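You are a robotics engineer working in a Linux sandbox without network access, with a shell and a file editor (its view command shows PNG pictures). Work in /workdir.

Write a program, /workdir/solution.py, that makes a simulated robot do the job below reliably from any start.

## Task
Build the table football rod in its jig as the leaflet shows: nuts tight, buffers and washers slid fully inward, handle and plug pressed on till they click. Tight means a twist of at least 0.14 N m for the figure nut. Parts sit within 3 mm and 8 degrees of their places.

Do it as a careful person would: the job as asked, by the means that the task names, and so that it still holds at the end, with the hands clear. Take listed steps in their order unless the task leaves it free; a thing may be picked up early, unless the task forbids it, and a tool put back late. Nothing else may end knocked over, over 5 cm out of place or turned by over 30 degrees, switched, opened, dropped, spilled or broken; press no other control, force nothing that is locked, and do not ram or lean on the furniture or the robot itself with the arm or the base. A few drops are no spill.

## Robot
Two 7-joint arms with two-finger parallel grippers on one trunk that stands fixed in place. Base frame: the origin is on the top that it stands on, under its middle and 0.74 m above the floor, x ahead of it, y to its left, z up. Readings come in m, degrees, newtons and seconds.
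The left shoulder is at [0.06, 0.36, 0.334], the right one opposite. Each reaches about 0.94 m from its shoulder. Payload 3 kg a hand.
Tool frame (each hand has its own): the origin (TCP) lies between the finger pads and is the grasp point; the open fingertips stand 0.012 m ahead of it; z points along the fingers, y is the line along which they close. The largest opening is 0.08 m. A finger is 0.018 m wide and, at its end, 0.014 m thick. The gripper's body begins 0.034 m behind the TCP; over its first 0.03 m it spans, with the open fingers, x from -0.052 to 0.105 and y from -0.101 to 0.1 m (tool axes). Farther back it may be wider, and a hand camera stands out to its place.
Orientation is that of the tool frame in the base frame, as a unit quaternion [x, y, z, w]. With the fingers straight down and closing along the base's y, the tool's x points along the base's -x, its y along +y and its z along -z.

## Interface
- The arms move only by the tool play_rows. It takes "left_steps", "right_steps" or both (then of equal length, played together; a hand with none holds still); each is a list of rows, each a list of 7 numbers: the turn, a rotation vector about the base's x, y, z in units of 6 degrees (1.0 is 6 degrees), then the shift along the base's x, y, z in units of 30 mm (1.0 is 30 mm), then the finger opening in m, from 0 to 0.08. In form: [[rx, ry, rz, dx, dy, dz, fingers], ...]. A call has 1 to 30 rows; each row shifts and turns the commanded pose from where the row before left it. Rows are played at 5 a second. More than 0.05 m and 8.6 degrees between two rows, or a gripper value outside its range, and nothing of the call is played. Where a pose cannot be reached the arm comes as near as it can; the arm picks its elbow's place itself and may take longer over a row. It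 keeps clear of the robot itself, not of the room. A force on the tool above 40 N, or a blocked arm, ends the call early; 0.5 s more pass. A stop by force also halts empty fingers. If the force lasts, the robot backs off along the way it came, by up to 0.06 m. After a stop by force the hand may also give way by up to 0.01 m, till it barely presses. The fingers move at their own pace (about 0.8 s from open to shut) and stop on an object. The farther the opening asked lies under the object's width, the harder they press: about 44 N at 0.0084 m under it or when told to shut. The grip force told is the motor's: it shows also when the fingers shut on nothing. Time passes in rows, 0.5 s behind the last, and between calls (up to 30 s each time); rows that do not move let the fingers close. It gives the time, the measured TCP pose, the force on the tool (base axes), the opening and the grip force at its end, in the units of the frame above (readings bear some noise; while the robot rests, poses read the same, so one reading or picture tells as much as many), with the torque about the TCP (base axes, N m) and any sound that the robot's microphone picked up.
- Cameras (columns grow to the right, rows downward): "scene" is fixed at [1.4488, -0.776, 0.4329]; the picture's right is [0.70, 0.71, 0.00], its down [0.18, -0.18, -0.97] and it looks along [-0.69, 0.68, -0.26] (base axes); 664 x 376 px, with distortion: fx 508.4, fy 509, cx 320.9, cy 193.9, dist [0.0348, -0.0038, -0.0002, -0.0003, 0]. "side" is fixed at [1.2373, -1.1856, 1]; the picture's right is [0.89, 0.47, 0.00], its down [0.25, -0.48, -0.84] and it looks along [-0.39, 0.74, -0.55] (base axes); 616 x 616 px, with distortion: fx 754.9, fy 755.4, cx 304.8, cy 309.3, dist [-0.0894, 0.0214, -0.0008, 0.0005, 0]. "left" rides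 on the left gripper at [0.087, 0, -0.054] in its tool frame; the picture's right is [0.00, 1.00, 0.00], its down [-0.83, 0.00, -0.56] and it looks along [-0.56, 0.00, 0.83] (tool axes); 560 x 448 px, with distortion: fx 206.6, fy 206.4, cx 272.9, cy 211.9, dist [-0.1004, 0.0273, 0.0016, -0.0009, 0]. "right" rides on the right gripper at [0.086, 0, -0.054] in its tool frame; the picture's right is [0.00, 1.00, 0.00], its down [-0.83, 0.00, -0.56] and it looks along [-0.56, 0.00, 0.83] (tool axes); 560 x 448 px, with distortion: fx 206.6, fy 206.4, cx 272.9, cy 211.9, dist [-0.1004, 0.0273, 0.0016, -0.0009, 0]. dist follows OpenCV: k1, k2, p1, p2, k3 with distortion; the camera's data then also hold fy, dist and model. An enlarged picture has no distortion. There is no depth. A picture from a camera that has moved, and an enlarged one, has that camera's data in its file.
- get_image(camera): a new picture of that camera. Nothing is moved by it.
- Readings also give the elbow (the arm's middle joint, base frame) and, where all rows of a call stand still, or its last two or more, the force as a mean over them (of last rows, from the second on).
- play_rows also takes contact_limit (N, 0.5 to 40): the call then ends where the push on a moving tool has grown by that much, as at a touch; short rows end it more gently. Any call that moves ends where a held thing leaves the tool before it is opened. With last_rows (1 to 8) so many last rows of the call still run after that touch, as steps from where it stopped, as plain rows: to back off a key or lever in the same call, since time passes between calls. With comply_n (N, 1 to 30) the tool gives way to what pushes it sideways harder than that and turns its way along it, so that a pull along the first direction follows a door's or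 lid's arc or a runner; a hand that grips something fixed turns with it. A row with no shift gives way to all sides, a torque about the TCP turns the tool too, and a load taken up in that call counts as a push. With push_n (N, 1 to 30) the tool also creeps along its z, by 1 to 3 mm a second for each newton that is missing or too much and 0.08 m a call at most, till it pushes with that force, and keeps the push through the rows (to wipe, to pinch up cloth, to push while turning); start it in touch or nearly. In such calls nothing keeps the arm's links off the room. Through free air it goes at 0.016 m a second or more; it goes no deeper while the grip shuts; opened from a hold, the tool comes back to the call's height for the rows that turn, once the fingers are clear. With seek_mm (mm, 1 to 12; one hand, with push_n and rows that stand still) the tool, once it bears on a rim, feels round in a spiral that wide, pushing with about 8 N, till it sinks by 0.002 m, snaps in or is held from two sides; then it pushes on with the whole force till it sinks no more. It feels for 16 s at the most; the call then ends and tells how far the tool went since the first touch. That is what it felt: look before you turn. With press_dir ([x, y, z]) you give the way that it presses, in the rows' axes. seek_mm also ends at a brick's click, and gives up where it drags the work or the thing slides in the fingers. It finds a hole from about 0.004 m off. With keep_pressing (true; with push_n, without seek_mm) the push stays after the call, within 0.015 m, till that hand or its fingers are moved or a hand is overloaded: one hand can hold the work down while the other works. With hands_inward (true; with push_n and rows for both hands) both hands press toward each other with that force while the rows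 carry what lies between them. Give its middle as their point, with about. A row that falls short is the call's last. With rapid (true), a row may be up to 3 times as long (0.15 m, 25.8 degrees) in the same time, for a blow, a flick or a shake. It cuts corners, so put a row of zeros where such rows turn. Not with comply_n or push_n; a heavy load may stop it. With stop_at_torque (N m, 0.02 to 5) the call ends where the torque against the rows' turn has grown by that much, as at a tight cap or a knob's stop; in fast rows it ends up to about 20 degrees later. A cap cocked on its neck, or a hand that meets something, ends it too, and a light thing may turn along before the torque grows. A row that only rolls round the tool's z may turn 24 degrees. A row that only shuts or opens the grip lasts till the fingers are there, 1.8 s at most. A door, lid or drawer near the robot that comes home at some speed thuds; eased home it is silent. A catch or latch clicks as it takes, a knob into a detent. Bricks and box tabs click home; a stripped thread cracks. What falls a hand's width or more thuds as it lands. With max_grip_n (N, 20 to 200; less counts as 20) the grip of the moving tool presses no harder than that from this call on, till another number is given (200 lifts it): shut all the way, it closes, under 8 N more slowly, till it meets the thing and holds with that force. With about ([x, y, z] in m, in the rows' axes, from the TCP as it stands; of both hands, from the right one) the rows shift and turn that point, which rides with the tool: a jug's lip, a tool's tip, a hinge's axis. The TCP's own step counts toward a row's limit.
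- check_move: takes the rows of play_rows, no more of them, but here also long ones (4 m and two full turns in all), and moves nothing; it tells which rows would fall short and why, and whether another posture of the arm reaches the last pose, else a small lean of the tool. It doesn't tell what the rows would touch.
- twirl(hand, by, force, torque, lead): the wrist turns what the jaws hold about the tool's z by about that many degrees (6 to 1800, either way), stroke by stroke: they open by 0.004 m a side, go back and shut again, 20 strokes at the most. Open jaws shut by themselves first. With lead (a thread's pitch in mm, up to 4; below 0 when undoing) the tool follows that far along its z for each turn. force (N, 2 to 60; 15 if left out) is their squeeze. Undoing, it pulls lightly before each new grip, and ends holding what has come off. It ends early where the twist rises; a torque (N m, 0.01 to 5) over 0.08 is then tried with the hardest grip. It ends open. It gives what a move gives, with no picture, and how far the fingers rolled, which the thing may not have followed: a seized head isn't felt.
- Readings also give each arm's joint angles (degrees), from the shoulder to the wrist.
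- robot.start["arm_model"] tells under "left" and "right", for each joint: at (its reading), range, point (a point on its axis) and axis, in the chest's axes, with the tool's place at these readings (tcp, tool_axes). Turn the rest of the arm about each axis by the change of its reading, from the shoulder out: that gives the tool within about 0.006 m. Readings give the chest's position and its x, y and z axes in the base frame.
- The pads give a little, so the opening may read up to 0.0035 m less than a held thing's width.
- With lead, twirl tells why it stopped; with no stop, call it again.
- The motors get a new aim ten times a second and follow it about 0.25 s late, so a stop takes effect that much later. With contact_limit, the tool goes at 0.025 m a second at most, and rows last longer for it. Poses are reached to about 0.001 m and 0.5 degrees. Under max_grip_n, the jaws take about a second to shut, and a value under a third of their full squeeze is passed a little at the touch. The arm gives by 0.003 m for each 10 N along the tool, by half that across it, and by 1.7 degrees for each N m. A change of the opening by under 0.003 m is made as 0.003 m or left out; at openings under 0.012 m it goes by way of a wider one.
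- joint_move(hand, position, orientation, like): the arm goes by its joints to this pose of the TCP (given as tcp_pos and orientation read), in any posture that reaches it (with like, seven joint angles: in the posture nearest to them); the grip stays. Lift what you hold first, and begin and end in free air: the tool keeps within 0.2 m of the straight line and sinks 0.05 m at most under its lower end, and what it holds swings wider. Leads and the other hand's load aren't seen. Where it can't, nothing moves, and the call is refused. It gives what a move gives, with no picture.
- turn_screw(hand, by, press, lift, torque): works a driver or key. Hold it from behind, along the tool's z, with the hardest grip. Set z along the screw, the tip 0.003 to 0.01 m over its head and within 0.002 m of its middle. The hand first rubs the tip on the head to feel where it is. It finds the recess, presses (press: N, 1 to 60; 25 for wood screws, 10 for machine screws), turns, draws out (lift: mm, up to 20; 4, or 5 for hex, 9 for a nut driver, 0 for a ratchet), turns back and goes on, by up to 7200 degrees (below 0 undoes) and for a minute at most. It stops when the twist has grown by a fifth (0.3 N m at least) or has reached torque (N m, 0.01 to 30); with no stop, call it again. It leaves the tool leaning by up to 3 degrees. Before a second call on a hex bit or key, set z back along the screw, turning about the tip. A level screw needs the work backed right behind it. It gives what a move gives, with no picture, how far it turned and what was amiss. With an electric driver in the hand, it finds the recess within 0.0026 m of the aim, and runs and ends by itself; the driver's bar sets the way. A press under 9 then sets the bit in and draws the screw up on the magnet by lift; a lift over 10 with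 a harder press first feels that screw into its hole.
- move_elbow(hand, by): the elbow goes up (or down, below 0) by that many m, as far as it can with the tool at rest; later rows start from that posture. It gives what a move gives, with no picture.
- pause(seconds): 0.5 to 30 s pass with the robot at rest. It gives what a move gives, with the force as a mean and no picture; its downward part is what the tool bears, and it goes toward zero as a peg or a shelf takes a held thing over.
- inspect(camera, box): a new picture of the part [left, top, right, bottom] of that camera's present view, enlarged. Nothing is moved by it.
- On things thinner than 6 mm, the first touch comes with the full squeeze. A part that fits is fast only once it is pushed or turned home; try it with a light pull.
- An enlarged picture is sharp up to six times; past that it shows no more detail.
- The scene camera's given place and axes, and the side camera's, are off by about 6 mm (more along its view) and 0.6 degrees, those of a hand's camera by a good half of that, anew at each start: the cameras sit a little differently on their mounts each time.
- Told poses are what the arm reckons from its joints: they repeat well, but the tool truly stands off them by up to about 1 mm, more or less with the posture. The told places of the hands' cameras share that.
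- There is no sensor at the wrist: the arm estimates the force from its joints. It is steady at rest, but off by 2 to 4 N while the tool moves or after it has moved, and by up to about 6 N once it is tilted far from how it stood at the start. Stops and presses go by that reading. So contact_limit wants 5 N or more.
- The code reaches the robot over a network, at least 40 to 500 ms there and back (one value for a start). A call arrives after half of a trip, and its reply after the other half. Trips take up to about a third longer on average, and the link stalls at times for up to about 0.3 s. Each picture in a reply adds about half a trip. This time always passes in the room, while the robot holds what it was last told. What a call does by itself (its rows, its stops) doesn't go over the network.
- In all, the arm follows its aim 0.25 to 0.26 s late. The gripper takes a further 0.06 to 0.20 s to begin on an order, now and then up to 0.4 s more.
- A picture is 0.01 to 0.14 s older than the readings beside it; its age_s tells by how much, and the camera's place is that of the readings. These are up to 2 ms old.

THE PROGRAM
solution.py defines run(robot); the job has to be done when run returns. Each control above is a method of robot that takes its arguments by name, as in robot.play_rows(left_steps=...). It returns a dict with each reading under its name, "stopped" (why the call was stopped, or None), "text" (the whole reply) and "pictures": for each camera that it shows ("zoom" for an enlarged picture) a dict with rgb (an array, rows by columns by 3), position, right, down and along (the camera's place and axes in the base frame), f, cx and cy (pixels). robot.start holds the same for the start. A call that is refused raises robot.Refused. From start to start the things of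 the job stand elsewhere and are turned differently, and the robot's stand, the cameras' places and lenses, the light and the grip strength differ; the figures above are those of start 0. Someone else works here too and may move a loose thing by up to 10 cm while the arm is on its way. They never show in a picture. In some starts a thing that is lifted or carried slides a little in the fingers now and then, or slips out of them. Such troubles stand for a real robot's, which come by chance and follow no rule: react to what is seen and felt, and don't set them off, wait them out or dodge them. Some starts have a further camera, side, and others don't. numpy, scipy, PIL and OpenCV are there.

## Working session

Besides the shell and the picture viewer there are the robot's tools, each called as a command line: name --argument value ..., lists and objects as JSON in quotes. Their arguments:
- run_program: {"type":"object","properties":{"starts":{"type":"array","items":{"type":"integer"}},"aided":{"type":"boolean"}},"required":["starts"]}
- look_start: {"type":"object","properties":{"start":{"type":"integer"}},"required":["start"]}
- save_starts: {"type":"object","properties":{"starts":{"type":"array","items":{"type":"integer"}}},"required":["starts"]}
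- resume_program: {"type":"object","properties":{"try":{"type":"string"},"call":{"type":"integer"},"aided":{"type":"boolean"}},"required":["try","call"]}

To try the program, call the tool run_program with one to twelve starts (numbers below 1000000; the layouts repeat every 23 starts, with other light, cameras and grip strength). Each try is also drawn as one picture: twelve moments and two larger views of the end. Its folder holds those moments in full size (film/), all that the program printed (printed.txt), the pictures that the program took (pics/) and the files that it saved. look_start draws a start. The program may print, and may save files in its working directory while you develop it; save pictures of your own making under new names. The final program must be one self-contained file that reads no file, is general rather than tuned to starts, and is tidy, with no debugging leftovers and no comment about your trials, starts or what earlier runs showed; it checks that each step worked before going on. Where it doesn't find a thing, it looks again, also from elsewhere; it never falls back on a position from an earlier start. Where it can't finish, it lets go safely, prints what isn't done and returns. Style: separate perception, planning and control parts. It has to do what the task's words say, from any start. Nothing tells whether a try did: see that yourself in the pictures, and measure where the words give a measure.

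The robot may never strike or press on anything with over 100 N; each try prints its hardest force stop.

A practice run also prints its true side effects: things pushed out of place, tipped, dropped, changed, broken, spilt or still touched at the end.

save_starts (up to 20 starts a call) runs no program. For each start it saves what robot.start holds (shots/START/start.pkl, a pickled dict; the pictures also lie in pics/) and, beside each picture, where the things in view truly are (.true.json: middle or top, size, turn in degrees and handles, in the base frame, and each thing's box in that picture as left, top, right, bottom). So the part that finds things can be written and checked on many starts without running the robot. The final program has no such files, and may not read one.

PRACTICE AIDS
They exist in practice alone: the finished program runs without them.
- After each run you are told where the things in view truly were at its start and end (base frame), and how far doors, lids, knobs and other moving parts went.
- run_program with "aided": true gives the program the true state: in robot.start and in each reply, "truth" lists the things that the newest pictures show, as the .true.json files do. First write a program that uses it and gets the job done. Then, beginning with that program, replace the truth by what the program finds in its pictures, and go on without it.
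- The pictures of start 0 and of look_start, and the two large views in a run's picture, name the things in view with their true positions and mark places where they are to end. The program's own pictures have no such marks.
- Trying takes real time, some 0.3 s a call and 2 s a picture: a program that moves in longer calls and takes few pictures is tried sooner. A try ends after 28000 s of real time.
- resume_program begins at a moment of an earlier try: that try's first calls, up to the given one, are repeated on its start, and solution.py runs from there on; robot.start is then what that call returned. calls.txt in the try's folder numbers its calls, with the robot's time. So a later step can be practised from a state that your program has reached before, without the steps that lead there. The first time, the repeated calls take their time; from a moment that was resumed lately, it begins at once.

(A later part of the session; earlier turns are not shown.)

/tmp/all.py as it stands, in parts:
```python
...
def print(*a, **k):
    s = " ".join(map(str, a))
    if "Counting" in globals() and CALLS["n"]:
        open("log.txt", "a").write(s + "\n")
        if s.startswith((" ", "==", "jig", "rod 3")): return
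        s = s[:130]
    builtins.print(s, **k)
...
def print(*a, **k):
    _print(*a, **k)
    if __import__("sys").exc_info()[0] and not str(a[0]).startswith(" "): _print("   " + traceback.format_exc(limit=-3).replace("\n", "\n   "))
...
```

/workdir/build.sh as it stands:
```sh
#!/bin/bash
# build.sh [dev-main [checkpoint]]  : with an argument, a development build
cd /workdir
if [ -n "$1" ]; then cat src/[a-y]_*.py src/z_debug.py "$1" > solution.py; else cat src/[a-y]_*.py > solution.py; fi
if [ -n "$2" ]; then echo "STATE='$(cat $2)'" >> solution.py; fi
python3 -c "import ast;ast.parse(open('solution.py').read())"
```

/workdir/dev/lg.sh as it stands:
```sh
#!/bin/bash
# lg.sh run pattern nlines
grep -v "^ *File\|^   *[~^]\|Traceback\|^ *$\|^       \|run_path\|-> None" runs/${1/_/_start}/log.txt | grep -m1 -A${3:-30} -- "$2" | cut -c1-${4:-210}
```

run_program --starts '[230,233,235,236,237,238,239,241,242,246,247,251]'

```text
start 230: the program ran to its end; ended at 1694 s after 666 calls; force stops 0; side effects: none; picture: runs/059_start230/film.png
truly, at the start (base frame, m): figure back middle [0.62, -0.225, 0.028], turned 90.0 degrees; figure front middle [0.644, 0.301, 0.016], turned -94.0 degrees; figure back middle [0.62, -0.155, 0.028], turned 90.0 degrees; figure front middle [0.609, 0.199, 0.016], turned -155.0 degrees; figure back middle [0.62, -0.085, 0.028], turned 90.0 degrees; figure front middle [0.434, 0.351, 0.016], turned -113.0 degrees; football rod middle [0.361, 0.065, 0.035], turned 180.0 degrees; rod buffer middle [0.651, -0.315, 0.022], turned 180.0 degrees; rod washer middle [0.578, -0.315, 0.022], turned 0.0 degrees; rod buffer middle [0.581, 0.445, 0.022], turned 180.0 degrees; rod washer middle [0.578, 0.375,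 0.022], turned 0.0 degrees; figure nut middle [0.66, 0.01, 0.014], turned 90.0 degrees; figure nut middle [0.66, 0.06, 0.014], turned 90.0 degrees; figure nut middle [0.66, 0.11, 0.014], turned 90.0 degrees; rod handle middle [0.651, 0.43, 0.025], turned 180.0 degrees; handle plug middle [0.596, 0.081, 0.022], turned -124.0 degrees
truly, at the end (base frame, m): figure back middle [0.473, -0.156, 0.06], turned 90.0 degrees; figure front middle [0.472, -0.005, 0.062], turned 90.0 degrees; figure back middle [0.472, -0.006, 0.06], turned 90.0 degrees; figure front middle [0.473, -0.156, 0.062], turned 90.0 degrees; figure back middle [0.472, 0.144, 0.06], turned 90.0 degrees; figure front middle [0.471, 0.144, 0.062], turned 90.0 degrees; football rod middle [0.455, 0.048, 0.055], turned -180.0 degrees; rod buffer middle [0.456, -0.185, 0.054], turned 0.0 degrees; rod washer middle [0.456, -0.198, 0.054], turned 0.0 degrees; rod buffer middle [0.454, 0.175, 0.054], turned -180.0 degrees; rod washer middle [0.454, 0.188, 0.054], turned 0.0 degrees; figure nut middle [0.455, -0.156, 0.074], turned 63.0 degrees; figure nut middle [0.455, -0.006, 0.074], turned 68.0 degrees; figure nut middle [0.454, 0.144, 0.074], turned 65.0 degrees; rod handle middle [0.453, 0.354, 0.055], turned -179.0 degrees; handle plug middle [0.453, 0.405, 0.054], turned -180.0 degrees
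== finding the jig (call 0 t 0.0 v0 fit0)
right buffer: the buffer does not go on
The rod is built.

start 233: the program ran to its end; ended at 1756 s after 731 calls; force stops 0; side effects: none; picture: runs/059_start233/film.png
truly, at the start (base frame, m): figure back middle [0.62, -0.225, 0.028], turned 90.0 degrees; figure front middle [0.444, 0.245, 0.016], turned -67.0 degrees; figure back middle [0.62, -0.155, 0.028], turned 90.0 degrees; figure front middle [0.619, 0.199, 0.016], turned 67.0 degrees; figure back middle [0.62, -0.085, 0.028], turned 90.0 degrees; figure front middle [0.63, 0.303, 0.016], turned -87.0 degrees; football rod middle [0.361, 0.065, 0.035], turned 180.0 degrees; rod buffer middle [0.651, -0.315, 0.022], turned 180.0 degrees; rod washer middle [0.578, -0.315, 0.022], turned 0.0 degrees; rod buffer middle [0.581, 0.445, 0.022], turned 180.0 degrees; rod washer middle [0.578, 0.375, 0.022], turned 0.0 degrees; figure nut middle [0.66, 0.01, 0.014], turned 90.0 degrees; figure nut middle [0.66, 0.06, 0.014], turned 90.0 degrees; figure nut middle [0.66, 0.11, 0.014], turned 90.0 degrees; rod handle middle [0.651, 0.43, 0.025], turned 180.0 degrees; handle plug middle [0.596, 0.081, 0.022], turned -124.0 degrees
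truly, at the end (base frame, m): figure back middle [0.472, -0.156, 0.06], turned 90.0 degrees; figure front middle [0.473, 0.144, 0.062], turned 89.0 degrees; figure back middle [0.472, -0.006, 0.06], turned 90.0 degrees; figure front middle [0.472, -0.156, 0.062], turned 90.0 degrees; figure back middle [0.473, 0.144, 0.06], turned 90.0 degrees; figure front middle [0.472, -0.006, 0.062], turned 90.0 degrees; football rod middle [0.455, 0.048, 0.055], turned 180.0 degrees; rod buffer middle [0.454, -0.185, 0.054], turned 180.0 degrees; rod washer middle [0.454, -0.198, 0.054], turned 0.0 degrees; rod buffer middle [0.456, 0.175, 0.054], turned 0.0 degrees; rod washer middle [0.456, 0.188, 0.054], turned 0.0 degrees; figure nut middle [0.454, -0.156, 0.074], turned 59.0 degrees; figure nut middle [0.455, -0.006, 0.074], turned 65.0 degrees; figure nut middle [0.455, 0.144, 0.074], turned 59.0 degrees; rod handle middle [0.457, 0.353, 0.055], turned 180.0 degrees; handle plug middle [0.457, 0.405, 0.055], turned 180.0 degrees
== finding the jig (call 0 t 0.0 v0 fit0)
right buffer: the buffer does not go on
The rod is built.

start 235: the program ran to its end; ended at 1538 s after 549 calls; force stops 0; side effects: none; picture: runs/059_start235/film.png
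truly, at the start (base frame, m): figure back middle [0.619, -0.225, 0.028], turned 90.0 degrees; figure front middle [0.629, 0.154, 0.016], turned -88.0 degrees; figure back middle [0.619, -0.155, 0.028], turned 90.0 degrees; figure front middle [0.622, 0.216, 0.016], turned -92.0 degrees; figure back middle [0.619, -0.085, 0.028], turned 90.0 degrees; figure front middle [0.517, 0.313, 0.016], turned -165.0 degrees; football rod middle [0.361, 0.065, 0.035], turned 180.0 degrees; rod buffer middle [0.651, -0.315, 0.022], turned 180.0 degrees; rod washer middle [0.578, -0.315, 0.022], turned 0.0 degrees; rod buffer middle [0.581, 0.445, 0.022], turned 180.0 degrees; rod washer middle [0.579, 0.375, 0.022], turned 0.0 degrees; figure nut middle [0.66, 0.01, 0.014], turned 90.0 degrees; figure nut middle [0.66, 0.06, 0.014], turned 90.0 degrees; figure nut middle [0.66, 0.11, 0.014], turned 90.0 degrees; rod handle middle [0.651, 0.43, 0.025], turned 180.0 degrees; handle plug middle [0.596, 0.081, 0.022], turned -124.0 degrees
truly, at the end (base frame, m): figure back middle [0.472, -0.156, 0.06], turned 90.0 degrees; figure front middle [0.472, -0.156, 0.062], turned 90.0 degrees; figure back middle [0.472, -0.006, 0.06], turned 90.0 degrees; figure front middle [0.472, -0.006, 0.062], turned 90.0 degrees; figure back middle [0.473, 0.144, 0.06], turned 90.0 degrees; figure front middle [0.472, 0.144, 0.062], turned 90.0 degrees; football rod middle [0.455, 0.048, 0.055], turned 180.0 degrees; rod buffer middle [0.454, -0.186, 0.054], turned 180.0 degrees; rod washer middle [0.454, -0.199, 0.054], turned 0.0 degrees; rod buffer middle [0.455, 0.175, 0.054], turned 180.0 degrees; rod washer middle [0.455, 0.188, 0.054], turned 0.0 degrees; figure nut middle [0.454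, -0.156, 0.074], turned 67.0 degrees; figure nut middle [0.455, -0.006, 0.074], turned 67.0 degrees; figure nut middle [0.455, 0.144, 0.074], turned 66.0 degrees; rod handle middle [0.455, 0.353, 0.055], turned -180.0 degrees; handle plug middle [0.456, 0.404, 0.054], turned -180.0 degrees
== finding the jig (call 0 t 0.0 v0 fit0)
The rod is built.

start 236: the program ran to its end; ended at 1798 s after 771 calls; force stops 0; side effects: none; picture: runs/059_start236/film.png
truly, at the start (base frame, m): figure back middle [0.62, -0.225, 0.028], turned 90.0 degrees; figure front middle [0.62, 0.165, 0.016], turned 90.0 degrees; figure back middle [0.62, -0.155, 0.028], turned 90.0 degrees; figure front middle [0.619, 0.298, 0.016], turned 37.0 degrees; figure back middle [0.62, -0.085, 0.028], turned 90.0 degrees; figure front middle [0.47, 0.262, 0.016], turned 154.0 degrees; football rod middle [0.361, 0.065, 0.035], turned 180.0 degrees; rod buffer middle [0.651, -0.315, 0.022], turned 180.0 degrees; rod washer middle [0.578, -0.315, 0.022], turned 0.0 degrees; rod buffer middle [0.581, 0.445, 0.022], turned 180.0 degrees; rod washer middle [0.578, 0.375, 0.022], turned 0.0 degrees; figure nut middle [0.66, 0.01, 0.014], turned 90.0 degrees; figure nut middle [0.66, 0.06, 0.014], turned 90.0 degrees; figure nut middle [0.66, 0.11, 0.014], turned 90.0 degrees; rod handle middle [0.651, 0.43, 0.025], turned 180.0 degrees; handle plug middle [0.596, 0.081, 0.022], turned -124.0 degrees
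truly, at the end (base frame, m): figure back middle [0.473, -0.156, 0.06], turned 90.0 degrees; figure front middle [0.473, -0.156, 0.062], turned 90.0 degrees; figure back middle [0.472, -0.006, 0.06], turned 90.0 degrees; figure front middle [0.471, 0.144, 0.062], turned 90.0 degrees; figure back middle [0.472, 0.144, 0.06], turned 90.0 degrees; figure front middle [0.472, -0.006, 0.062], turned 90.0 degrees; football rod middle [0.455, 0.048, 0.055], turned 0.0 degrees; rod buffer middle [0.455, -0.185, 0.054], turned -180.0 degrees; rod washer middle [0.455, -0.198, 0.054], turned 0.0 degrees; rod buffer middle [0.454, 0.175, 0.054], turned -180.0 degrees; rod washer middle [0.454, 0.188, 0.054], turned 0.0 degrees; figure nut middle [0.455, -0.156, 0.074], turned 63.0 degrees; figure nut middle [0.455, -0.006, 0.074], turned 66.0 degrees; figure nut middle [0.455, 0.144, 0.074], turned 62.0 degrees; rod handle middle [0.454, 0.353, 0.055], turned -180.0 degrees; handle plug middle [0.454, 0.405, 0.055], turned -180.0 degrees
== finding the jig (call 0 t 0.0 v0 fit0)
right buffer: the buffer does not go on
left buffer: the buffer does not go on
The rod is built.

start 237: the program ran to its end; ended at 1439 s after 573 calls; force stops 0; side effects: none; picture: runs/059_start237/film.png
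truly, at the start (base frame, m): figure back middle [0.62, -0.225, 0.028], turned 90.0 degrees; figure front middle [0.45, 0.374, 0.016], turned -176.0 degrees; figure back middle [0.62, -0.155, 0.028], turned 90.0 degrees; figure front middle [0.658, 0.184, 0.016], turned 71.0 degrees; figure back middle [0.62, -0.085, 0.028], turned 90.0 degrees; figure front middle [0.659, 0.283, 0.016], turned 133.0 degrees; football rod middle [0.361, 0.065, 0.035], turned 180.0 degrees; rod buffer middle [0.651, -0.315, 0.022], turned 180.0 degrees; rod washer middle [0.578, -0.315, 0.022], turned 0.0 degrees; rod buffer middle [0.581, 0.445, 0.022], turned 180.0 degrees; rod washer middle [0.578, 0.375, 0.022], turned 0.0 degrees; figure nut middle [0.66, 0.01, 0.014], turned 90.0 degrees; figure nut middle [0.66, 0.06, 0.014], turned 90.0 degrees; figure nut middle [0.66, 0.11, 0.014], turned 90.0 degrees; rod handle middle [0.651, 0.43, 0.025], turned 180.0 degrees; handle plug middle [0.596, 0.081, 0.022], turned -124.0 degrees
truly, at the end (base frame, m): figure back middle [0.472, -0.156, 0.06], turned 90.0 degrees; figure front middle [0.472, 0.145, 0.062], turned 90.0 degrees; figure back middle [0.472, -0.006, 0.06], turned 90.0 degrees; figure front middle [0.472, -0.155, 0.062], turned 89.0 degrees; figure back middle [0.473, 0.144, 0.06], turned 90.0 degrees; figure front middle [0.472, -0.006, 0.062], turned 90.0 degrees; football rod middle [0.455, 0.048, 0.055], turned 180.0 degrees; rod buffer middle [0.454, -0.185, 0.054], turned 180.0 degrees; rod washer middle [0.454, -0.198, 0.054], turned 0.0 degrees; rod buffer middle [0.455, 0.175, 0.054], turned 180.0 degrees; rod washer middle [0.455, 0.188, 0.054], turned 0.0 degrees; figure nut middle [0.455, -0.156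, 0.074], turned 68.0 degrees; figure nut middle [0.455, -0.006, 0.074], turned 67.0 degrees; figure nut middle [0.455, 0.144, 0.074], turned 68.0 degrees; rod handle middle [0.455, 0.354, 0.055], turned -180.0 degrees; handle plug middle [0.456, 0.405, 0.055], turned -180.0 degrees
== finding the jig (call 0 t 0.0 v0 fit0)
The rod is built.

start 238: the program ran to its end; ended at 1807 s after 744 calls; force stops 1, the hardest at 40 N; side effects: none; picture: runs/059_start238/film.png
truly, at the start (base frame, m): figure back middle [0.62, -0.225, 0.028], turned 90.0 degrees; figure front middle [0.62, 0.165, 0.016], turned 90.0 degrees; figure back middle [0.62, -0.155, 0.028], turned 90.0 degrees; figure front middle [0.627, 0.236, 0.016], turned -79.0 degrees; figure back middle [0.62, -0.085, 0.028], turned 90.0 degrees; figure front middle [0.46, 0.222, 0.016], turned 104.0 degrees; football rod middle [0.361, 0.065, 0.035], turned 180.0 degrees; rod buffer middle [0.651, -0.315, 0.022], turned 180.0 degrees; rod washer middle [0.578, -0.315, 0.022], turned 0.0 degrees; rod buffer middle [0.581, 0.445, 0.022], turned 180.0 degrees; rod washer middle [0.578, 0.375, 0.022], turned 0.0 degrees; figure nut middle [0.66, 0.01, 0.014], turned 90.0 degrees; figure nut middle [0.66, 0.06, 0.014], turned 90.0 degrees; figure nut middle [0.66, 0.11, 0.014], turned 90.0 degrees; rod handle middle [0.651, 0.43, 0.025], turned 180.0 degrees; handle plug middle [0.596, 0.081, 0.022], turned -124.0 degrees
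truly, at the end (base frame, m): figure back middle [0.472, -0.156, 0.06], turned 90.0 degrees; figure front middle [0.472, -0.156, 0.062], turned 89.0 degrees; figure back middle [0.473, -0.006, 0.06], turned 90.0 degrees; figure front middle [0.472, -0.005, 0.062], turned 90.0 degrees; figure back middle [0.473, 0.144, 0.06], turned 90.0 degrees; figure front middle [0.473, 0.144, 0.062], turned 90.0 degrees; football rod middle [0.455, 0.048, 0.055], turned 0.0 degrees; rod buffer middle [0.454, -0.185, 0.054], turned 180.0 degrees; rod washer middle [0.454, -0.198, 0.054], turned 0.0 degrees; rod buffer middle [0.456, 0.174, 0.054], turned 180.0 degrees; rod washer middle [0.456, 0.188, 0.054], turned 0.0 degrees; figure nut middle [0.454, -0.156, 0.074], turned 62.0 degrees; figure nut middle [0.455, -0.006, 0.074], turned 63.0 degrees; figure nut middle [0.455, 0.144, 0.074], turned 62.0 degrees; rod handle middle [0.456, 0.353, 0.055], turned -180.0 degrees; handle plug middle [0.457, 0.405, 0.055], turned 180.0 degrees
== finding the jig (call 0 t 0.0 v0 fit0)
figure back 1: the figure back has swung too far in the fingers
figure back 3: a move was stopped: stopped in row 4 (left hand): the held thing left the tool; the commanded pose is now the measu
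figure back 3: the figure back has swung too far in the fingers
figure back 3: the figure back has swung too far in the fingers
The rod is built.

start 239: the program ran to its end; ended at 1392 s after 550 calls; force stops 0; side effects: none; picture: runs/059_start239/film.png
truly, at the start (base frame, m): figure back middle [0.619, -0.225, 0.028], turned 90.0 degrees; figure front middle [0.62, 0.165, 0.016], turned 90.0 degrees; figure back middle [0.619, -0.155, 0.028], turned 90.0 degrees; figure front middle [0.429, 0.396, 0.016], turned -94.0 degrees; figure back middle [0.619, -0.085, 0.028], turned 90.0 degrees; figure front middle [0.499, 0.308, 0.016], turned -128.0 degrees; football rod middle [0.361, 0.065, 0.035], turned 180.0 degrees; rod buffer middle [0.651, -0.315, 0.022], turned 180.0 degrees; rod washer middle [0.578, -0.315, 0.022], turned 0.0 degrees; rod buffer middle [0.581, 0.445, 0.022], turned 180.0 degrees; rod washer middle [0.579, 0.375, 0.022], turned 0.0 degrees; figure nut middle [0.66, 0.01, 0.014], turned 90.0 degrees; figure nut middle [0.66, 0.06, 0.014], turned 90.0 degrees; figure nut middle [0.66, 0.11, 0.014], turned 90.0 degrees; rod handle middle [0.651, 0.43, 0.025], turned 180.0 degrees; handle plug middle [0.596, 0.081, 0.022], turned -124.0 degrees
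truly, at the end (base frame, m): figure back middle [0.473, -0.156, 0.06], turned 90.0 degrees; figure front middle [0.473, -0.156, 0.062], turned 90.0 degrees; figure back middle [0.472, -0.006, 0.06], turned 90.0 degrees; figure front middle [0.472, 0.144, 0.062], turned 90.0 degrees; figure back middle [0.472, 0.144, 0.06], turned 90.0 degrees; figure front middle [0.472, -0.006, 0.062], turned 90.0 degrees; football rod middle [0.455, 0.048, 0.055], turned -180.0 degrees; rod buffer middle [0.455, -0.186, 0.054], turned -180.0 degrees; rod washer middle [0.455, -0.199, 0.054], turned 0.0 degrees; rod buffer middle [0.454, 0.174, 0.054], turned -180.0 degrees; rod washer middle [0.454, 0.187, 0.054], turned 0.0 degrees; figure nut middle [0.455, -0.156, 0.074], turned 67.0 degrees; figure nut middle [0.455, -0.006, 0.074], turned 66.0 degrees; figure nut middle [0.454, 0.144, 0.074], turned 66.0 degrees; rod handle middle [0.454, 0.353, 0.055], turned -180.0 degrees; handle plug middle [0.453, 0.404, 0.055], turned -180.0 degrees
== finding the jig (call 0 t 0.0 v0 fit0)
The rod is built.

start 241: the program ran to its end; ended at 1634 s after 919 calls; force stops 0; side effects: none; picture: runs/059_start241/film.png
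truly, at the start (base frame, m): figure back middle [0.619, -0.225, 0.028], turned 90.0 degrees; figure front middle [0.532, 0.327, 0.016], turned -87.0 degrees; figure back middle [0.619, -0.155, 0.028], turned 90.0 degrees; figure front middle [0.562, 0.228, 0.016], turned -97.0 degrees; figure back middle [0.619, -0.085, 0.028], turned 90.0 degrees; figure front middle [0.4, 0.293, 0.016], turned 15.0 degrees; football rod middle [0.361, 0.065, 0.035], turned 180.0 degrees; rod buffer middle [0.651, -0.315, 0.022], turned 180.0 degrees; rod washer middle [0.578, -0.315, 0.022], turned 0.0 degrees; rod buffer middle [0.581, 0.445, 0.022], turned 180.0 degrees; rod washer middle [0.579, 0.375, 0.022], turned 0.0 degrees; figure nut middle [0.66, 0.01, 0.014], turned 90.0 degrees; figure nut middle [0.66, 0.06, 0.014], turned 90.0 degrees; figure nut middle [0.66, 0.11, 0.014], turned 90.0 degrees; rod handle middle [0.651, 0.43, 0.025], turned 180.0 degrees; handle plug middle [0.596, 0.081, 0.022], turned -124.0 degrees
truly, at the end (base frame, m): figure back middle [0.472, -0.156, 0.06], turned 90.0 degrees; figure front middle [0.472, -0.006, 0.062], turned 90.0 degrees; figure back middle [0.472, -0.006, 0.06], turned 90.0 degrees; figure front middle [0.471, -0.156, 0.062], turned 91.0 degrees; figure back middle [0.473, 0.144, 0.06], turned 90.0 degrees; figure front middle [0.472, 0.145, 0.062], turned 90.0 degrees; football rod middle [0.455, 0.048, 0.055], turned 180.0 degrees; rod buffer middle [0.454, -0.189, 0.054], turned 180.0 degrees; rod washer middle [0.578, -0.315, 0.022], turned 0.0 degrees; rod buffer middle [0.452, 0.374, 0.02], turned -99.0 degrees; rod washer middle [0.579, 0.375, 0.022], turned 0.0 degrees; figure nut middle [0.454, -0.156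, 0.074], turned 57.0 degrees; figure nut middle [0.455, -0.006, 0.074], turned 61.0 degrees; figure nut middle [0.455, 0.144, 0.074], turned 68.0 degrees; rod handle middle [0.651, 0.43, 0.025], turned 180.0 degrees; handle plug middle [0.595, 0.081, 0.022], turned -151.0 degrees
== finding the jig (call 0 t 0.0 v0 fit0)
sliding the left buffer in: the buffer does not show on the rod
sliding the left buffer in: the buffer does not show on the rod
sliding the left buffer in: the buffer does not show on the rod
sliding the left buffer in: the buffer does not show on the rod
sliding the left buffer in: the buffer does not show on the rod
sliding the left buffer in: the buffer does not show on the rod
Not done: sliding the left buffer in, right washer, sliding the right washer in, left washer, sliding the left washer in, handle,

start 242: the program ran to its end; ended at 1707 s after 661 calls; force stops 0; side effects: none; picture: runs/059_start242/film.png
truly, at the start (base frame, m): figure back middle [0.62, -0.225, 0.028], turned 90.0 degrees; figure front middle [0.516, 0.321, 0.016], turned 160.0 degrees; figure back middle [0.62, -0.155, 0.028], turned 90.0 degrees; figure front middle [0.441, 0.333, 0.016], turned -167.0 degrees; figure back middle [0.62, -0.085, 0.028], turned 90.0 degrees; figure front middle [0.653, 0.286, 0.016], turned -83.0 degrees; football rod middle [0.361, 0.065, 0.035], turned 180.0 degrees; rod buffer middle [0.651, -0.315, 0.022], turned 180.0 degrees; rod washer middle [0.578, -0.315, 0.022], turned 0.0 degrees; rod buffer middle [0.581, 0.445, 0.022], turned 180.0 degrees; rod washer middle [0.578, 0.375, 0.022], turned 0.0 degrees; figure nut middle [0.66, 0.01, 0.014], turned 90.0 degrees; figure nut middle [0.66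, 0.06, 0.014], turned 90.0 degrees; figure nut middle [0.66, 0.11, 0.014], turned 90.0 degrees; rod handle middle [0.651, 0.43, 0.025], turned 180.0 degrees; handle plug middle [0.596, 0.081, 0.022], turned -124.0 degrees
truly, at the end (base frame, m): figure back middle [0.472, -0.156, 0.06], turned 90.0 degrees; figure front middle [0.472, -0.005, 0.062], turned 90.0 degrees; figure back middle [0.472, -0.006, 0.06], turned 90.0 degrees; figure front middle [0.472, 0.144, 0.062], turned 90.0 degrees; figure back middle [0.472, 0.144, 0.06], turned 90.0 degrees; figure front middle [0.472, -0.155, 0.062], turned 89.0 degrees; football rod middle [0.455, 0.048, 0.055], turned -180.0 degrees; rod buffer middle [0.455, -0.185, 0.054], turned -180.0 degrees; rod washer middle [0.455, -0.198, 0.054], turned 0.0 degrees; rod buffer middle [0.455, 0.175, 0.054], turned -180.0 degrees; rod washer middle [0.455, 0.188, 0.054], turned 0.0 degrees; figure nut middle [0.455, -0.156, 0.074], turned 58.0 degrees; figure nut middle [0.455, -0.006, 0.074], turned 64.0 degrees; figure nut middle [0.455, 0.144, 0.074], turned 62.0 degrees; rod handle middle [0.455, 0.353, 0.055], turned -180.0 degrees; handle plug middle [0.455, 0.405, 0.054], turned -180.0 degrees
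== finding the jig (call 0 t 0.0 v0 fit0)
left buffer: the buffer does not go on
The rod is built.

start 246: the program ran to its end; ended at 1786 s after 647 calls; force stops 0; side effects: none; picture: runs/059_start246/film.png
truly, at the start (base frame, m): figure back middle [0.619, -0.225, 0.028], turned 90.0 degrees; figure front middle [0.62, 0.165, 0.016], turned 90.0 degrees; figure back middle [0.619, -0.155, 0.028], turned 90.0 degrees; figure front middle [0.585, 0.26, 0.016], turned 63.0 degrees; figure back middle [0.619, -0.085, 0.028], turned 90.0 degrees; figure front middle [0.465, 0.273, 0.016], turned -33.0 degrees; football rod middle [0.361, 0.065, 0.035], turned 180.0 degrees; rod buffer middle [0.651, -0.315, 0.022], turned 180.0 degrees; rod washer middle [0.578, -0.315, 0.022], turned 0.0 degrees; rod buffer middle [0.581, 0.445, 0.022], turned 180.0 degrees; rod washer middle [0.579, 0.375, 0.022], turned 0.0 degrees; figure nut middle [0.66, 0.01, 0.014], turned 90.0 degrees; figure nut middle [0.66, 0.06, 0.014], turned 90.0 degrees; figure nut middle [0.66, 0.11, 0.014], turned 90.0 degrees; rod handle middle [0.651, 0.43, 0.025], turned 180.0 degrees; handle plug middle [0.596, 0.081, 0.022], turned -124.0 degrees
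truly, at the end (base frame, m): figure back middle [0.472, -0.156, 0.06], turned 90.0 degrees; figure front middle [0.472, -0.157, 0.062], turned 90.0 degrees; figure back middle [0.472, -0.006, 0.06], turned 90.0 degrees; figure front middle [0.472, -0.006, 0.062], turned 90.0 degrees; figure back middle [0.472, 0.144, 0.06], turned 90.0 degrees; figure front middle [0.472, 0.144, 0.062], turned 90.0 degrees; football rod middle [0.455, 0.048, 0.055], turned -180.0 degrees; rod buffer middle [0.455, -0.185, 0.054], turned -180.0 degrees; rod washer middle [0.455, -0.198, 0.054], turned 0.0 degrees; rod buffer middle [0.455, 0.175, 0.054], turned -180.0 degrees; rod washer middle [0.455, 0.188, 0.054], turned 0.0 degrees; figure nut middle [0.455, -0.156, 0.074], turned 64.0 degrees; figure nut middle [0.455, -0.006, 0.074], turned 70.0 degrees; figure nut middle [0.455, 0.144, 0.074], turned 68.0 degrees; rod handle middle [0.454, 0.353, 0.055], turned -180.0 degrees; handle plug middle [0.454, 0.405, 0.054], turned -180.0 degrees
== finding the jig (call 0 t 0.0 v0 fit0)
right buffer: the buffer does not go on
The rod is built.

start 247: the program ran to its end; ended at 1606 s after 708 calls; force stops 0; side effects: none; picture: runs/059_start247/film.png
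truly, at the start (base frame, m): figure back middle [0.619, -0.225, 0.028], turned 90.0 degrees; figure front middle [0.524, 0.367, 0.016], turned -1.0 degrees; figure back middle [0.619, -0.155, 0.028], turned 90.0 degrees; figure front middle [0.642, 0.201, 0.016], turned 120.0 degrees; figure back middle [0.619, -0.085, 0.028], turned 90.0 degrees; figure front middle [0.641, 0.302, 0.016], turned -74.0 degrees; football rod middle [0.361, 0.065, 0.035], turned 180.0 degrees; rod buffer middle [0.651, -0.315, 0.022], turned 180.0 degrees; rod washer middle [0.578, -0.315, 0.022], turned 0.0 degrees; rod buffer middle [0.581, 0.445, 0.022], turned 180.0 degrees; rod washer middle [0.579, 0.375, 0.022], turned 0.0 degrees; figure nut middle [0.66, 0.01, 0.014], turned 90.0 degrees; figure nut middle [0.66, 0.06, 0.014], turned 90.0 degrees; figure nut middle [0.66, 0.11, 0.014], turned 90.0 degrees; rod handle middle [0.651, 0.43, 0.025], turned 180.0 degrees; handle plug middle [0.596, 0.081, 0.022], turned -124.0 degrees
truly, at the end (base frame, m): figure back middle [0.472, -0.156, 0.06], turned 90.0 degrees; figure front middle [0.473, 0.144, 0.062], turned 90.0 degrees; figure back middle [0.472, -0.006, 0.06], turned 90.0 degrees; figure front middle [0.472, -0.156, 0.062], turned 90.0 degrees; figure back middle [0.473, 0.144, 0.06], turned 90.0 degrees; figure front middle [0.473, -0.006, 0.062], turned 90.0 degrees; football rod middle [0.455, 0.048, 0.055], turned 0.0 degrees; rod buffer middle [0.454, -0.185, 0.054], turned 0.0 degrees; rod washer middle [0.454, -0.198, 0.054], turned 0.0 degrees; rod buffer middle [0.456, 0.174, 0.054], turned 180.0 degrees; rod washer middle [0.456, 0.187, 0.054], turned 0.0 degrees; figure nut middle [0.454, -0.156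, 0.074], turned 62.0 degrees; figure nut middle [0.455, -0.006, 0.074], turned 63.0 degrees; figure nut middle [0.455, 0.144, 0.074], turned 64.0 degrees; rod handle middle [0.457, 0.353, 0.055], turned 180.0 degrees; handle plug middle [0.457, 0.404, 0.055], turned 180.0 degrees
== finding the jig (call 0 t 0.0 v0 fit0)
figure back 3: the figure front is not where it was expected
left buffer: the buffer does not go on
The rod is built.

start 251: the program ran to its end; ended at 1920 s after 964 calls; force stops 0; side effects: none; picture: runs/059_start251/film.png
truly, at the start (base frame, m): figure back middle [0.619, -0.225, 0.028], turned 90.0 degrees; figure front middle [0.615, 0.339, 0.016], turned -86.0 degrees; figure back middle [0.619, -0.155, 0.028], turned 90.0 degrees; figure front middle [0.62, 0.23, 0.016], turned 90.0 degrees; figure back middle [0.619, -0.085, 0.028], turned 90.0 degrees; figure front middle [0.479, 0.27, 0.016], turned 144.0 degrees; football rod middle [0.361, 0.065, 0.035], turned 180.0 degrees; rod buffer middle [0.651, -0.315, 0.022], turned 180.0 degrees; rod washer middle [0.578, -0.315, 0.022], turned 0.0 degrees; rod buffer middle [0.581, 0.445, 0.022], turned 180.0 degrees; rod washer middle [0.579, 0.375, 0.022], turned 0.0 degrees; figure nut middle [0.66, 0.01, 0.014], turned 90.0 degrees; figure nut middle [0.66, 0.06, 0.014], turned 90.0 degrees; figure nut middle [0.66, 0.11, 0.014], turned 90.0 degrees; rod handle middle [0.651, 0.43, 0.025], turned 180.0 degrees; handle plug middle [0.596, 0.081, 0.022], turned -124.0 degrees
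truly, at the end (base frame, m): figure back middle [0.472, -0.156, 0.06], turned 90.0 degrees; figure front middle [0.472, 0.144, 0.062], turned 90.0 degrees; figure back middle [0.472, -0.006, 0.06], turned 90.0 degrees; figure front middle [0.472, -0.156, 0.062], turned 90.0 degrees; figure back middle [0.473, 0.144, 0.06], turned 90.0 degrees; figure front middle [0.472, -0.005, 0.062], turned 90.0 degrees; football rod middle [0.455, 0.048, 0.055], turned 180.0 degrees; rod buffer middle [0.455, -0.188, 0.054], turned 180.0 degrees; rod washer middle [0.578, -0.315, 0.022], turned 0.0 degrees; rod buffer middle [0.455, 0.367, 0.052], turned -129.0 degrees; rod washer middle [0.579, 0.375, 0.022], turned 0.0 degrees; figure nut middle [0.454, -0.156, 0.074], turned 68.0 degrees; figure nut middle [0.455, -0.006, 0.074], turned 75.0 degrees; figure nut middle [0.455, 0.144, 0.074], turned 66.0 degrees; rod handle middle [0.651, 0.43, 0.025], turned 180.0 degrees; handle plug middle [0.595, 0.081, 0.022], turned -158.0 degrees
== finding the jig (call 0 t 0.0 v0 fit0)
figure back 2: a move was stopped: stopped in row 4 (right hand): the held thing left the tool; the commanded pose is now the meas
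figure front 1: a move was stopped: stopped in row 20 (left hand): the held thing left the tool; the commanded pose is now the mea
sliding the left buffer in: the buffer does not show on the rod
sliding the left buffer in: the buffer does not show on the rod
sliding the left buffer in: the buffer does not show on the rod
sliding the left buffer in: the buffer does not show on the rod
sliding the left buffer in: the buffer does not show on the rod
sliding the left buffer in: the buffer does not show on the rod
Not done: sliding the left buffer in, right washer, sliding the right washer in, left washer, sliding the left washer in, handle,
```

```bash
cd /workdir; dev/lg.sh 059_241 "== left buffer" 48 150 | grep -v "play_rows" | cut -c1-150 | head -40; echo; dev/lg.sh 059_251 "== left buffer" 60 150 | grep -v play_rows | tail -32 | head -22
```

```text
== left buffer (call 402 t 1106.4 v137 fit125)
   measure figure [454.99 146.    54.75   0.01  -0.06   0.3 ] d [ 0.07  1.08 -0.24  0.01 -0.06  0.34] share 0.91 fit126
   measure rod [455.96 328.65  54.49  -0.07  -0.    -0.23] d [ 0.92  0.73 -0.5  -0.07 -0.   -0.19] share 1.00 fit127
   rod end [456.16 366.    54.43  -0.08   0.    -0.31]
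   confirm buffer [581.07 444.8   22.5   -0.     0.    -0.01] True share 1.00 fit128
   feel left at [581.6 444.6  27.4] short [-0.53  0.2   0.1 ] F [1.1 1.  0.6] 
   took buffer (0, 0, 0) slant (0, 0) tool [581.09 444.8   42.5  180.    -0.    89.99] lean 0 held [  0.  -0.   5. 180.   0.  90.] gap 23.9
   feel left at [456.2 382.6  59.4] short [0.05 0.41 0.01] F [ 0.6  0.1 -0.7] 
   load [456.23 382.24  54.65  -0.39  -0.19  -0.26] held [ -0.34   0.02   4.76 179.93   0.02  90.1 ] gap 23.9 F [ 0.6  0.1 -0.7] share 1.00 fit129
   feel left at [455.7 371.3  59.2] short [ 0.47 -1.96 -0.02] F [ 0.2 -0.2 -0.6] STOP
   load [455.73 370.97  54.46  -0.3   -0.25  -0.47] held [  -0.3     0.01    4.75 -179.98    0.09   90.31] gap 23.9 F [ 0.2 -0.2 -0.6] share 1.00 fit1
   feel left at [455.3 371.1  59. ] short [  -0.17 -195.87    0.46] F [-0.2 -1.   0.1] STOP
== sliding the left buffer in (call 431 t 1151.0 v144 fit130)
sliding the left buffer in: the buffer does not show on the rod
  candidate washer [ 577.59 -319.39] -> washer 0.56 fit 168
jig [455.81  -5.08  40.99   0.     0.    -0.04]
  handle 650.9,429.9,-0; plug 595.3,80.1,-1; washer 578.7,375.1,-0; washer 578.5,-314.8,0
sliding the left buffer in: the buffer does not show on the rod
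jig [455.81  -5.08  40.99   0.     0.    -0.04]
  handle 650.6,429.8,-0; plug 595.3,79.9,-1; washer 578.5,374.8,-0; washer 578.6,-314.9,0
sliding the left buffer in: the buffer does not show on the rod
  candidate washer [ 577.59 -319.39] -> washer 0.6 fit 244
jig [455.81  -5.08  40.99   0.     0.    -0.04]
  handle 650.9,430.0,-0; plug 595.2,80.2,-1; washer 578.8,375.0,-0; washer 578.6,-314.9,0
sliding the left buffer in: the buffer does not show on the rod
jig [455.81  -5.08  40.99   0.     0.    -0.04]
  handle 650.6,429.5,-0; plug 595.5,79.7,-1; washer 578.6,374.5,-0; washer 578.9,-315.0,0
sliding the left buffer in: the buffer does not show on the rod
  candidate washer [ 577.59 -319.39] -> washer 0.68 fit 321
jig [455.81  -5.08  40.99   0.     0.    -0.04]
  handle 650.5,429.8,-0; plug 595.4,80.2,-1; washer 578.4,374.9,-0; washer 578.6,-315.1,0
sliding the left buffer in: the buffer does not show on the rod
Not done: sliding the left buffer in, right washer, sliding the right washer in, left washer, sliding the left washer in, handle, pressing the handle 

== left buffer (call 447 t 1269.2 v162 fit147)
   measure figure [454.78 145.06  54.84   0.18  -0.04  -0.07] d [-0.33  0.29 -0.32  0.18 -0.04 -0.02] share 0.87 fit148
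   measure rod [455.72 328.79  54.85  -0.02  -0.    -0.27] d [ 0.43  1.02 -0.32 -0.02 -0.   -0.21] share 0.99 fit149
   rod end [455.9  365.05  54.85   0.     0.    -0.29]
   confirm buffer [581.2  444.53  22.65  -0.    -0.    -0.15] True share 1.00 fit150
   feel left at [581.8 444.2  27.8] short [-0.6   0.33 -0.15] F [-1.6 -0.3  0.9] 
   took buffer (0, 0, 0) slant (0, 0) tool [581.2  444.56  42.65 180.     0.    89.86] lean 0 held [   0.   -0.    5. -180.    0.   90.] gap 24.1
   feel left at [456.3 382.1  60.1] short [-0.31 -0.05 -0.25] F [-1.  -0.8  1.1] 
   load [456.18 382.12  54.96   0.47   0.06  -0.39] held [   0.02   -0.11    5.14 -179.44    0.02   90.06] gap 24.1 F [-1.  -0.8  1.1] share 1.00 fit1
   feel left at [455.7 369.2  59.7] short [ 0.33 -1.12  0.3 ] F [-1.1 -0.4  0.4] STOP
   load [455.59 369.19  54.59   0.21  -0.13  -0.44] held [   0.04   -0.12    5.11 -179.22    0.04   90.12] gap 24.1 F [-1.1 -0.4  0.4] share 1.00 fit1
   feel left at [455.6 368.1  59.6] short [  -0.55 -193.17    0.36] F [-1.7 -0.4  0.9] STOP
== sliding the left buffer in (call 476 t 1320.8 v169 fit152)
sliding the left buffer in: the buffer does not show on the rod
jig [455.96  -5.23  41.17   0.     0.    -0.06]
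  plug 595.8,78.9,-2; washer 579.4,374.0,-1; handle 651.5,428.9,-0; washer 578.5,-315.0,0
sliding the left buffer in: the buffer does not show on the rod
jig [455.96  -5.23  41.17   0.     0.    -0.06]
  plug 595.7,79.0,-2; washer 579.6,374.2,-1; handle 651.7,428.9,-0; washer 578.4,-314.8,-0
sliding the left buffer in: the buffer does not show on the rod
jig [455.96  -5.23  41.17   0.     0.    -0.06]
  plug 595.9,79.3,-2; washer 579.5,374.3,-0; handle 651.7,429.2,-0; washer 578.5,-314.9,-0
```

```bash
cd /workdir; cat > dev/bufstat.py <<'EOF'
import glob,re,sys
for f in sorted(glob.glob(f'/workdir/runs/{sys.argv[1]}/log.txt')):
    L=open(f).read().split('\n'); out=[]; cur=None
    for l in L:
        if l.startswith('   took buffer'): cur=[l.split('gap ')[1]]; out.append(cur)
        elif l.startswith(('==','jig')): cur=None
        elif cur is not None:
            if l.startswith('   load'): cur.append('')
            m=re.match(r'   feel \w+ at \[(.*?)\] short \[(.*?)\]',l)
            if m and len(cur)>1: cur.append(f"{abs(float(m[2].split()[1])):.0f}"+('S' if 'STOP' in l else ''))
            if l.startswith('   load'): 
                g=l.split('gap ')[1].split()[0]
                if abs(float(g)-float(cur[0]))>.6 and not any(c.startswith('g') for c in cur): cur.append('g'+g)
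    print(f.split('/')[3][4:],' | '.join(' '.join(x for x in c if x) for c in out))
EOF
python3 dev/bufstat.py '059*'; python3 dev/bufstat.py '054*'
```

```text
start230 24.0 4S 5S 5S 5S 7S 7S 7S 7S 5S 7S 7S 7S 0S | 23.6 5S g25.3 0 0 | 23.6 0 g25.7 0
start233 23.4 4S 4S 5S 4S 6S 4S 6S 5S 6S 5S 6S 6S 0 | 23.4 5S 5S g25.1 6S 0 65S | 23.4 3S 3S 4S 3S 3S 6S 6S 7S 3S g25.1 6S 7S 1 182S
start235 24.2 1 0 | 24.3 1 0
start236 24.0 5S 4S 6S 5S 4S 6S 5S 6S 4S g25.0 6S 7S 6S 0S | 23.8 1 0 | 24.0 3S 3S 4S 3S 3S 6S 5S 6S 3S 6S 6S 4S 0 | 23.8 4S 4S g25.2 4S 0 0
start237 24.0 5S 5S g25.5 5S 0 1 | 24.0 1S 1
start238 24.0 0 0 | 24.0 2S g25.2 0 0
start239 24.5 0 0 | 24.5 0 0
start241 23.9 4S 4S 6S 4S 4S g25.8 6S 6S 6S 0 0 | 23.9 2S 196S
start242 24.1 1 0 | 24.1 3S 3S 3S 4S 3S 6S 3S 6S 3S 6S 6S 7S 0 | 24.3 1 6S
start246 23.9 4S 3S 4S 4S 4S 6S 5S 6S 4S 6S 6S 6S 0S | 23.9 1 0 | 24.2 0 0
start247 23.8 4S 4S g25.2 5S 0 63S | 23.6 4S 4S 4S 4S 4S 6S 4S 7S 3S g24.7 6S 7S 6S 0 | 23.6 3S g25.6 0 0
start251 24.1 5S 4S 4S g25.5 0 0 | 24.1 1S 193S
start70 25.4 0 1 | 25.4 0 0
start71 25.2 0 0 | 25.0 0 0
start73 25.5 0 0 | 25.5 1 0
start79 25.5 0 0 | 25.5 0 0
start80 
start82 25.5 0 0 | 25.5 0 105S
start83 24.9 0 0 | 25.2 0 0
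start84 24.8 0 0 | 25.1 0 0
start87 25.0 0 0 | 25.2 0 60S
start88 25.1 0 0
start89 25.3 0 0 | 25.3 0 0
start91 25.2 0 0 | 25.4 0 0
```

```bash
cd /workdir; cat > dev/squeeze.py <<'EOF'
def run(robot):
    import builtins
    def st(o, n=3, **k):
        r = robot.play_rows(**{HAND + "_steps": [[0, 0, 0, 0, 0, 0, o * 1e-3]] * n}, **k)
        return f"{r[HAND + '_finger_gap'] * 1e3:.1f}/{r[HAND + '_finger_force']:.0f}{'S' if r['stopped'] else ''}"
    for asked in (26, 25.5, 25, 24.5, 24):
        out = []
        for start in (41, 41, 41, 30, 30, 30):
            st(41); st(start)
            out.append(st(asked) + ">" + st(asked, 15))
        builtins.print(asked, " ".join(out))
    for asked in (25, 24):
        out = []
        for start in (41, 41, 41, 30, 30, 30):
            st(41, max_grip_n=20); st(start)
            out.append(st(asked) + ">" + st(asked, 15))
        builtins.print("max20", asked, " ".join(out))
    st(41)
EOF
./build.sh dev/squeeze.py; echo 'HAND="left"' >> solution.py
```

```text
(no output)
```

resume_program --try "054_start88" --call 389

```text
start 88: the program ran to its end; ended at 1492 s after 169 calls; force stops 0; side effects: none; picture: runs/060_start88/film.png
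truly, at the start (base frame, m): figure back middle [0.62, -0.225, 0.028], turned 90.0 degrees; figure front middle [0.507, 0.297, 0.016], turned 63.0 degrees; figure back middle [0.62, -0.155, 0.028], turned 90.0 degrees; figure front middle [0.641, 0.281, 0.016], turned 60.0 degrees; figure back middle [0.62, -0.085, 0.028], turned 90.0 degrees; figure front middle [0.404, 0.268, 0.016], turned -170.0 degrees; football rod middle [0.361, 0.065, 0.035], turned 180.0 degrees; rod buffer middle [0.651, -0.315, 0.022], turned 180.0 degrees; rod washer middle [0.578, -0.315, 0.022], turned 0.0 degrees; rod buffer middle [0.581, 0.445, 0.022], turned 180.0 degrees; rod washer middle [0.578, 0.375, 0.022], turned 0.0 degrees; figure nut middle [0.66, 0.01, 0.014], turned 90.0 degrees; figure nut middle [0.66, 0.06, 0.014], turned 90.0 degrees; figure nut middle [0.66, 0.11, 0.014], turned 90.0 degrees; rod handle middle [0.651, 0.43, 0.025], turned 180.0 degrees; handle plug middle [0.596, 0.081, 0.022], turned -124.0 degrees
truly, at the end (base frame, m): figure back middle [0.472, -0.155, 0.06], turned 90.0 degrees; figure front middle [0.472, -0.155, 0.062], turned 90.0 degrees; figure back middle [0.472, -0.005, 0.06], turned 90.0 degrees; figure front middle [0.472, -0.005, 0.062], turned 90.0 degrees; figure back middle [0.472, 0.145, 0.06], turned 91.0 degrees; figure front middle [0.472, 0.146, 0.062], turned 91.0 degrees; football rod middle [0.455, 0.051, 0.055], turned 0.0 degrees; rod buffer middle [0.455, -0.186, 0.054], turned -180.0 degrees; rod washer middle [0.579, -0.315, 0.022], turned 0.0 degrees; rod buffer middle [0.58, 0.452, 0.022], turned 0.0 degrees; rod washer middle [0.579, 0.375, 0.022], turned 0.0 degrees; figure nut middle [0.455, -0.155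, 0.074], turned 59.0 degrees; figure nut middle [0.455, -0.005, 0.074], turned 69.0 degrees; figure nut middle [0.455, 0.145, 0.074], turned 69.0 degrees; rod handle middle [0.651, 0.43, 0.025], turned 180.0 degrees; handle plug middle [0.595, 0.081, 0.022], turned -158.0 degrees
26 26.2/1>26.2/2 26.2/1>26.2/1 26.4/0>26.4/0 26.6/0>26.6/0 26.6/0>26.6/0 26.6/0>26.6/0
25.5 25.8/1>25.8/1 24.6/7>24.6/7 25.8/1>25.8/1 25.9/1>25.9/1 24.6/7>24.6/7 25.4/1>25.8/2
25 25.4/3>25.4/3 24.5/7>24.5/7 25.3/4>25.3/4 24.5/8>24.5/8 25.3/4>25.3/4 24.5/7>24.5/7
24.5 24.6/0S>25.3/4 25.3/4>25.3/4 25.1/4>25.1/4 25.1/4>25.1/5 25.1/5>25.1/4 25.1/4>25.1/4
24 21.1/30S>24.6/8 21.0/30S>25.0/5 24.3/8>24.3/8 21.1/29S>24.6/7 25.0/6>25.0/5 24.3/8>24.3/8
max20 25 24.5/7>24.5/7 25.3/4>25.3/4 24.5/8>24.5/8 26.6/0>26.6/0 25.3/3>25.3/4 25.3/3>25.3/3
max20 24 24.5/8>24.5/8 21.1/30S>25.1/6 21.1/30S>24.8/6 24.6/6>24.6/6 21.0/30S>21.1/29 24.2/0S>25.0/3
```

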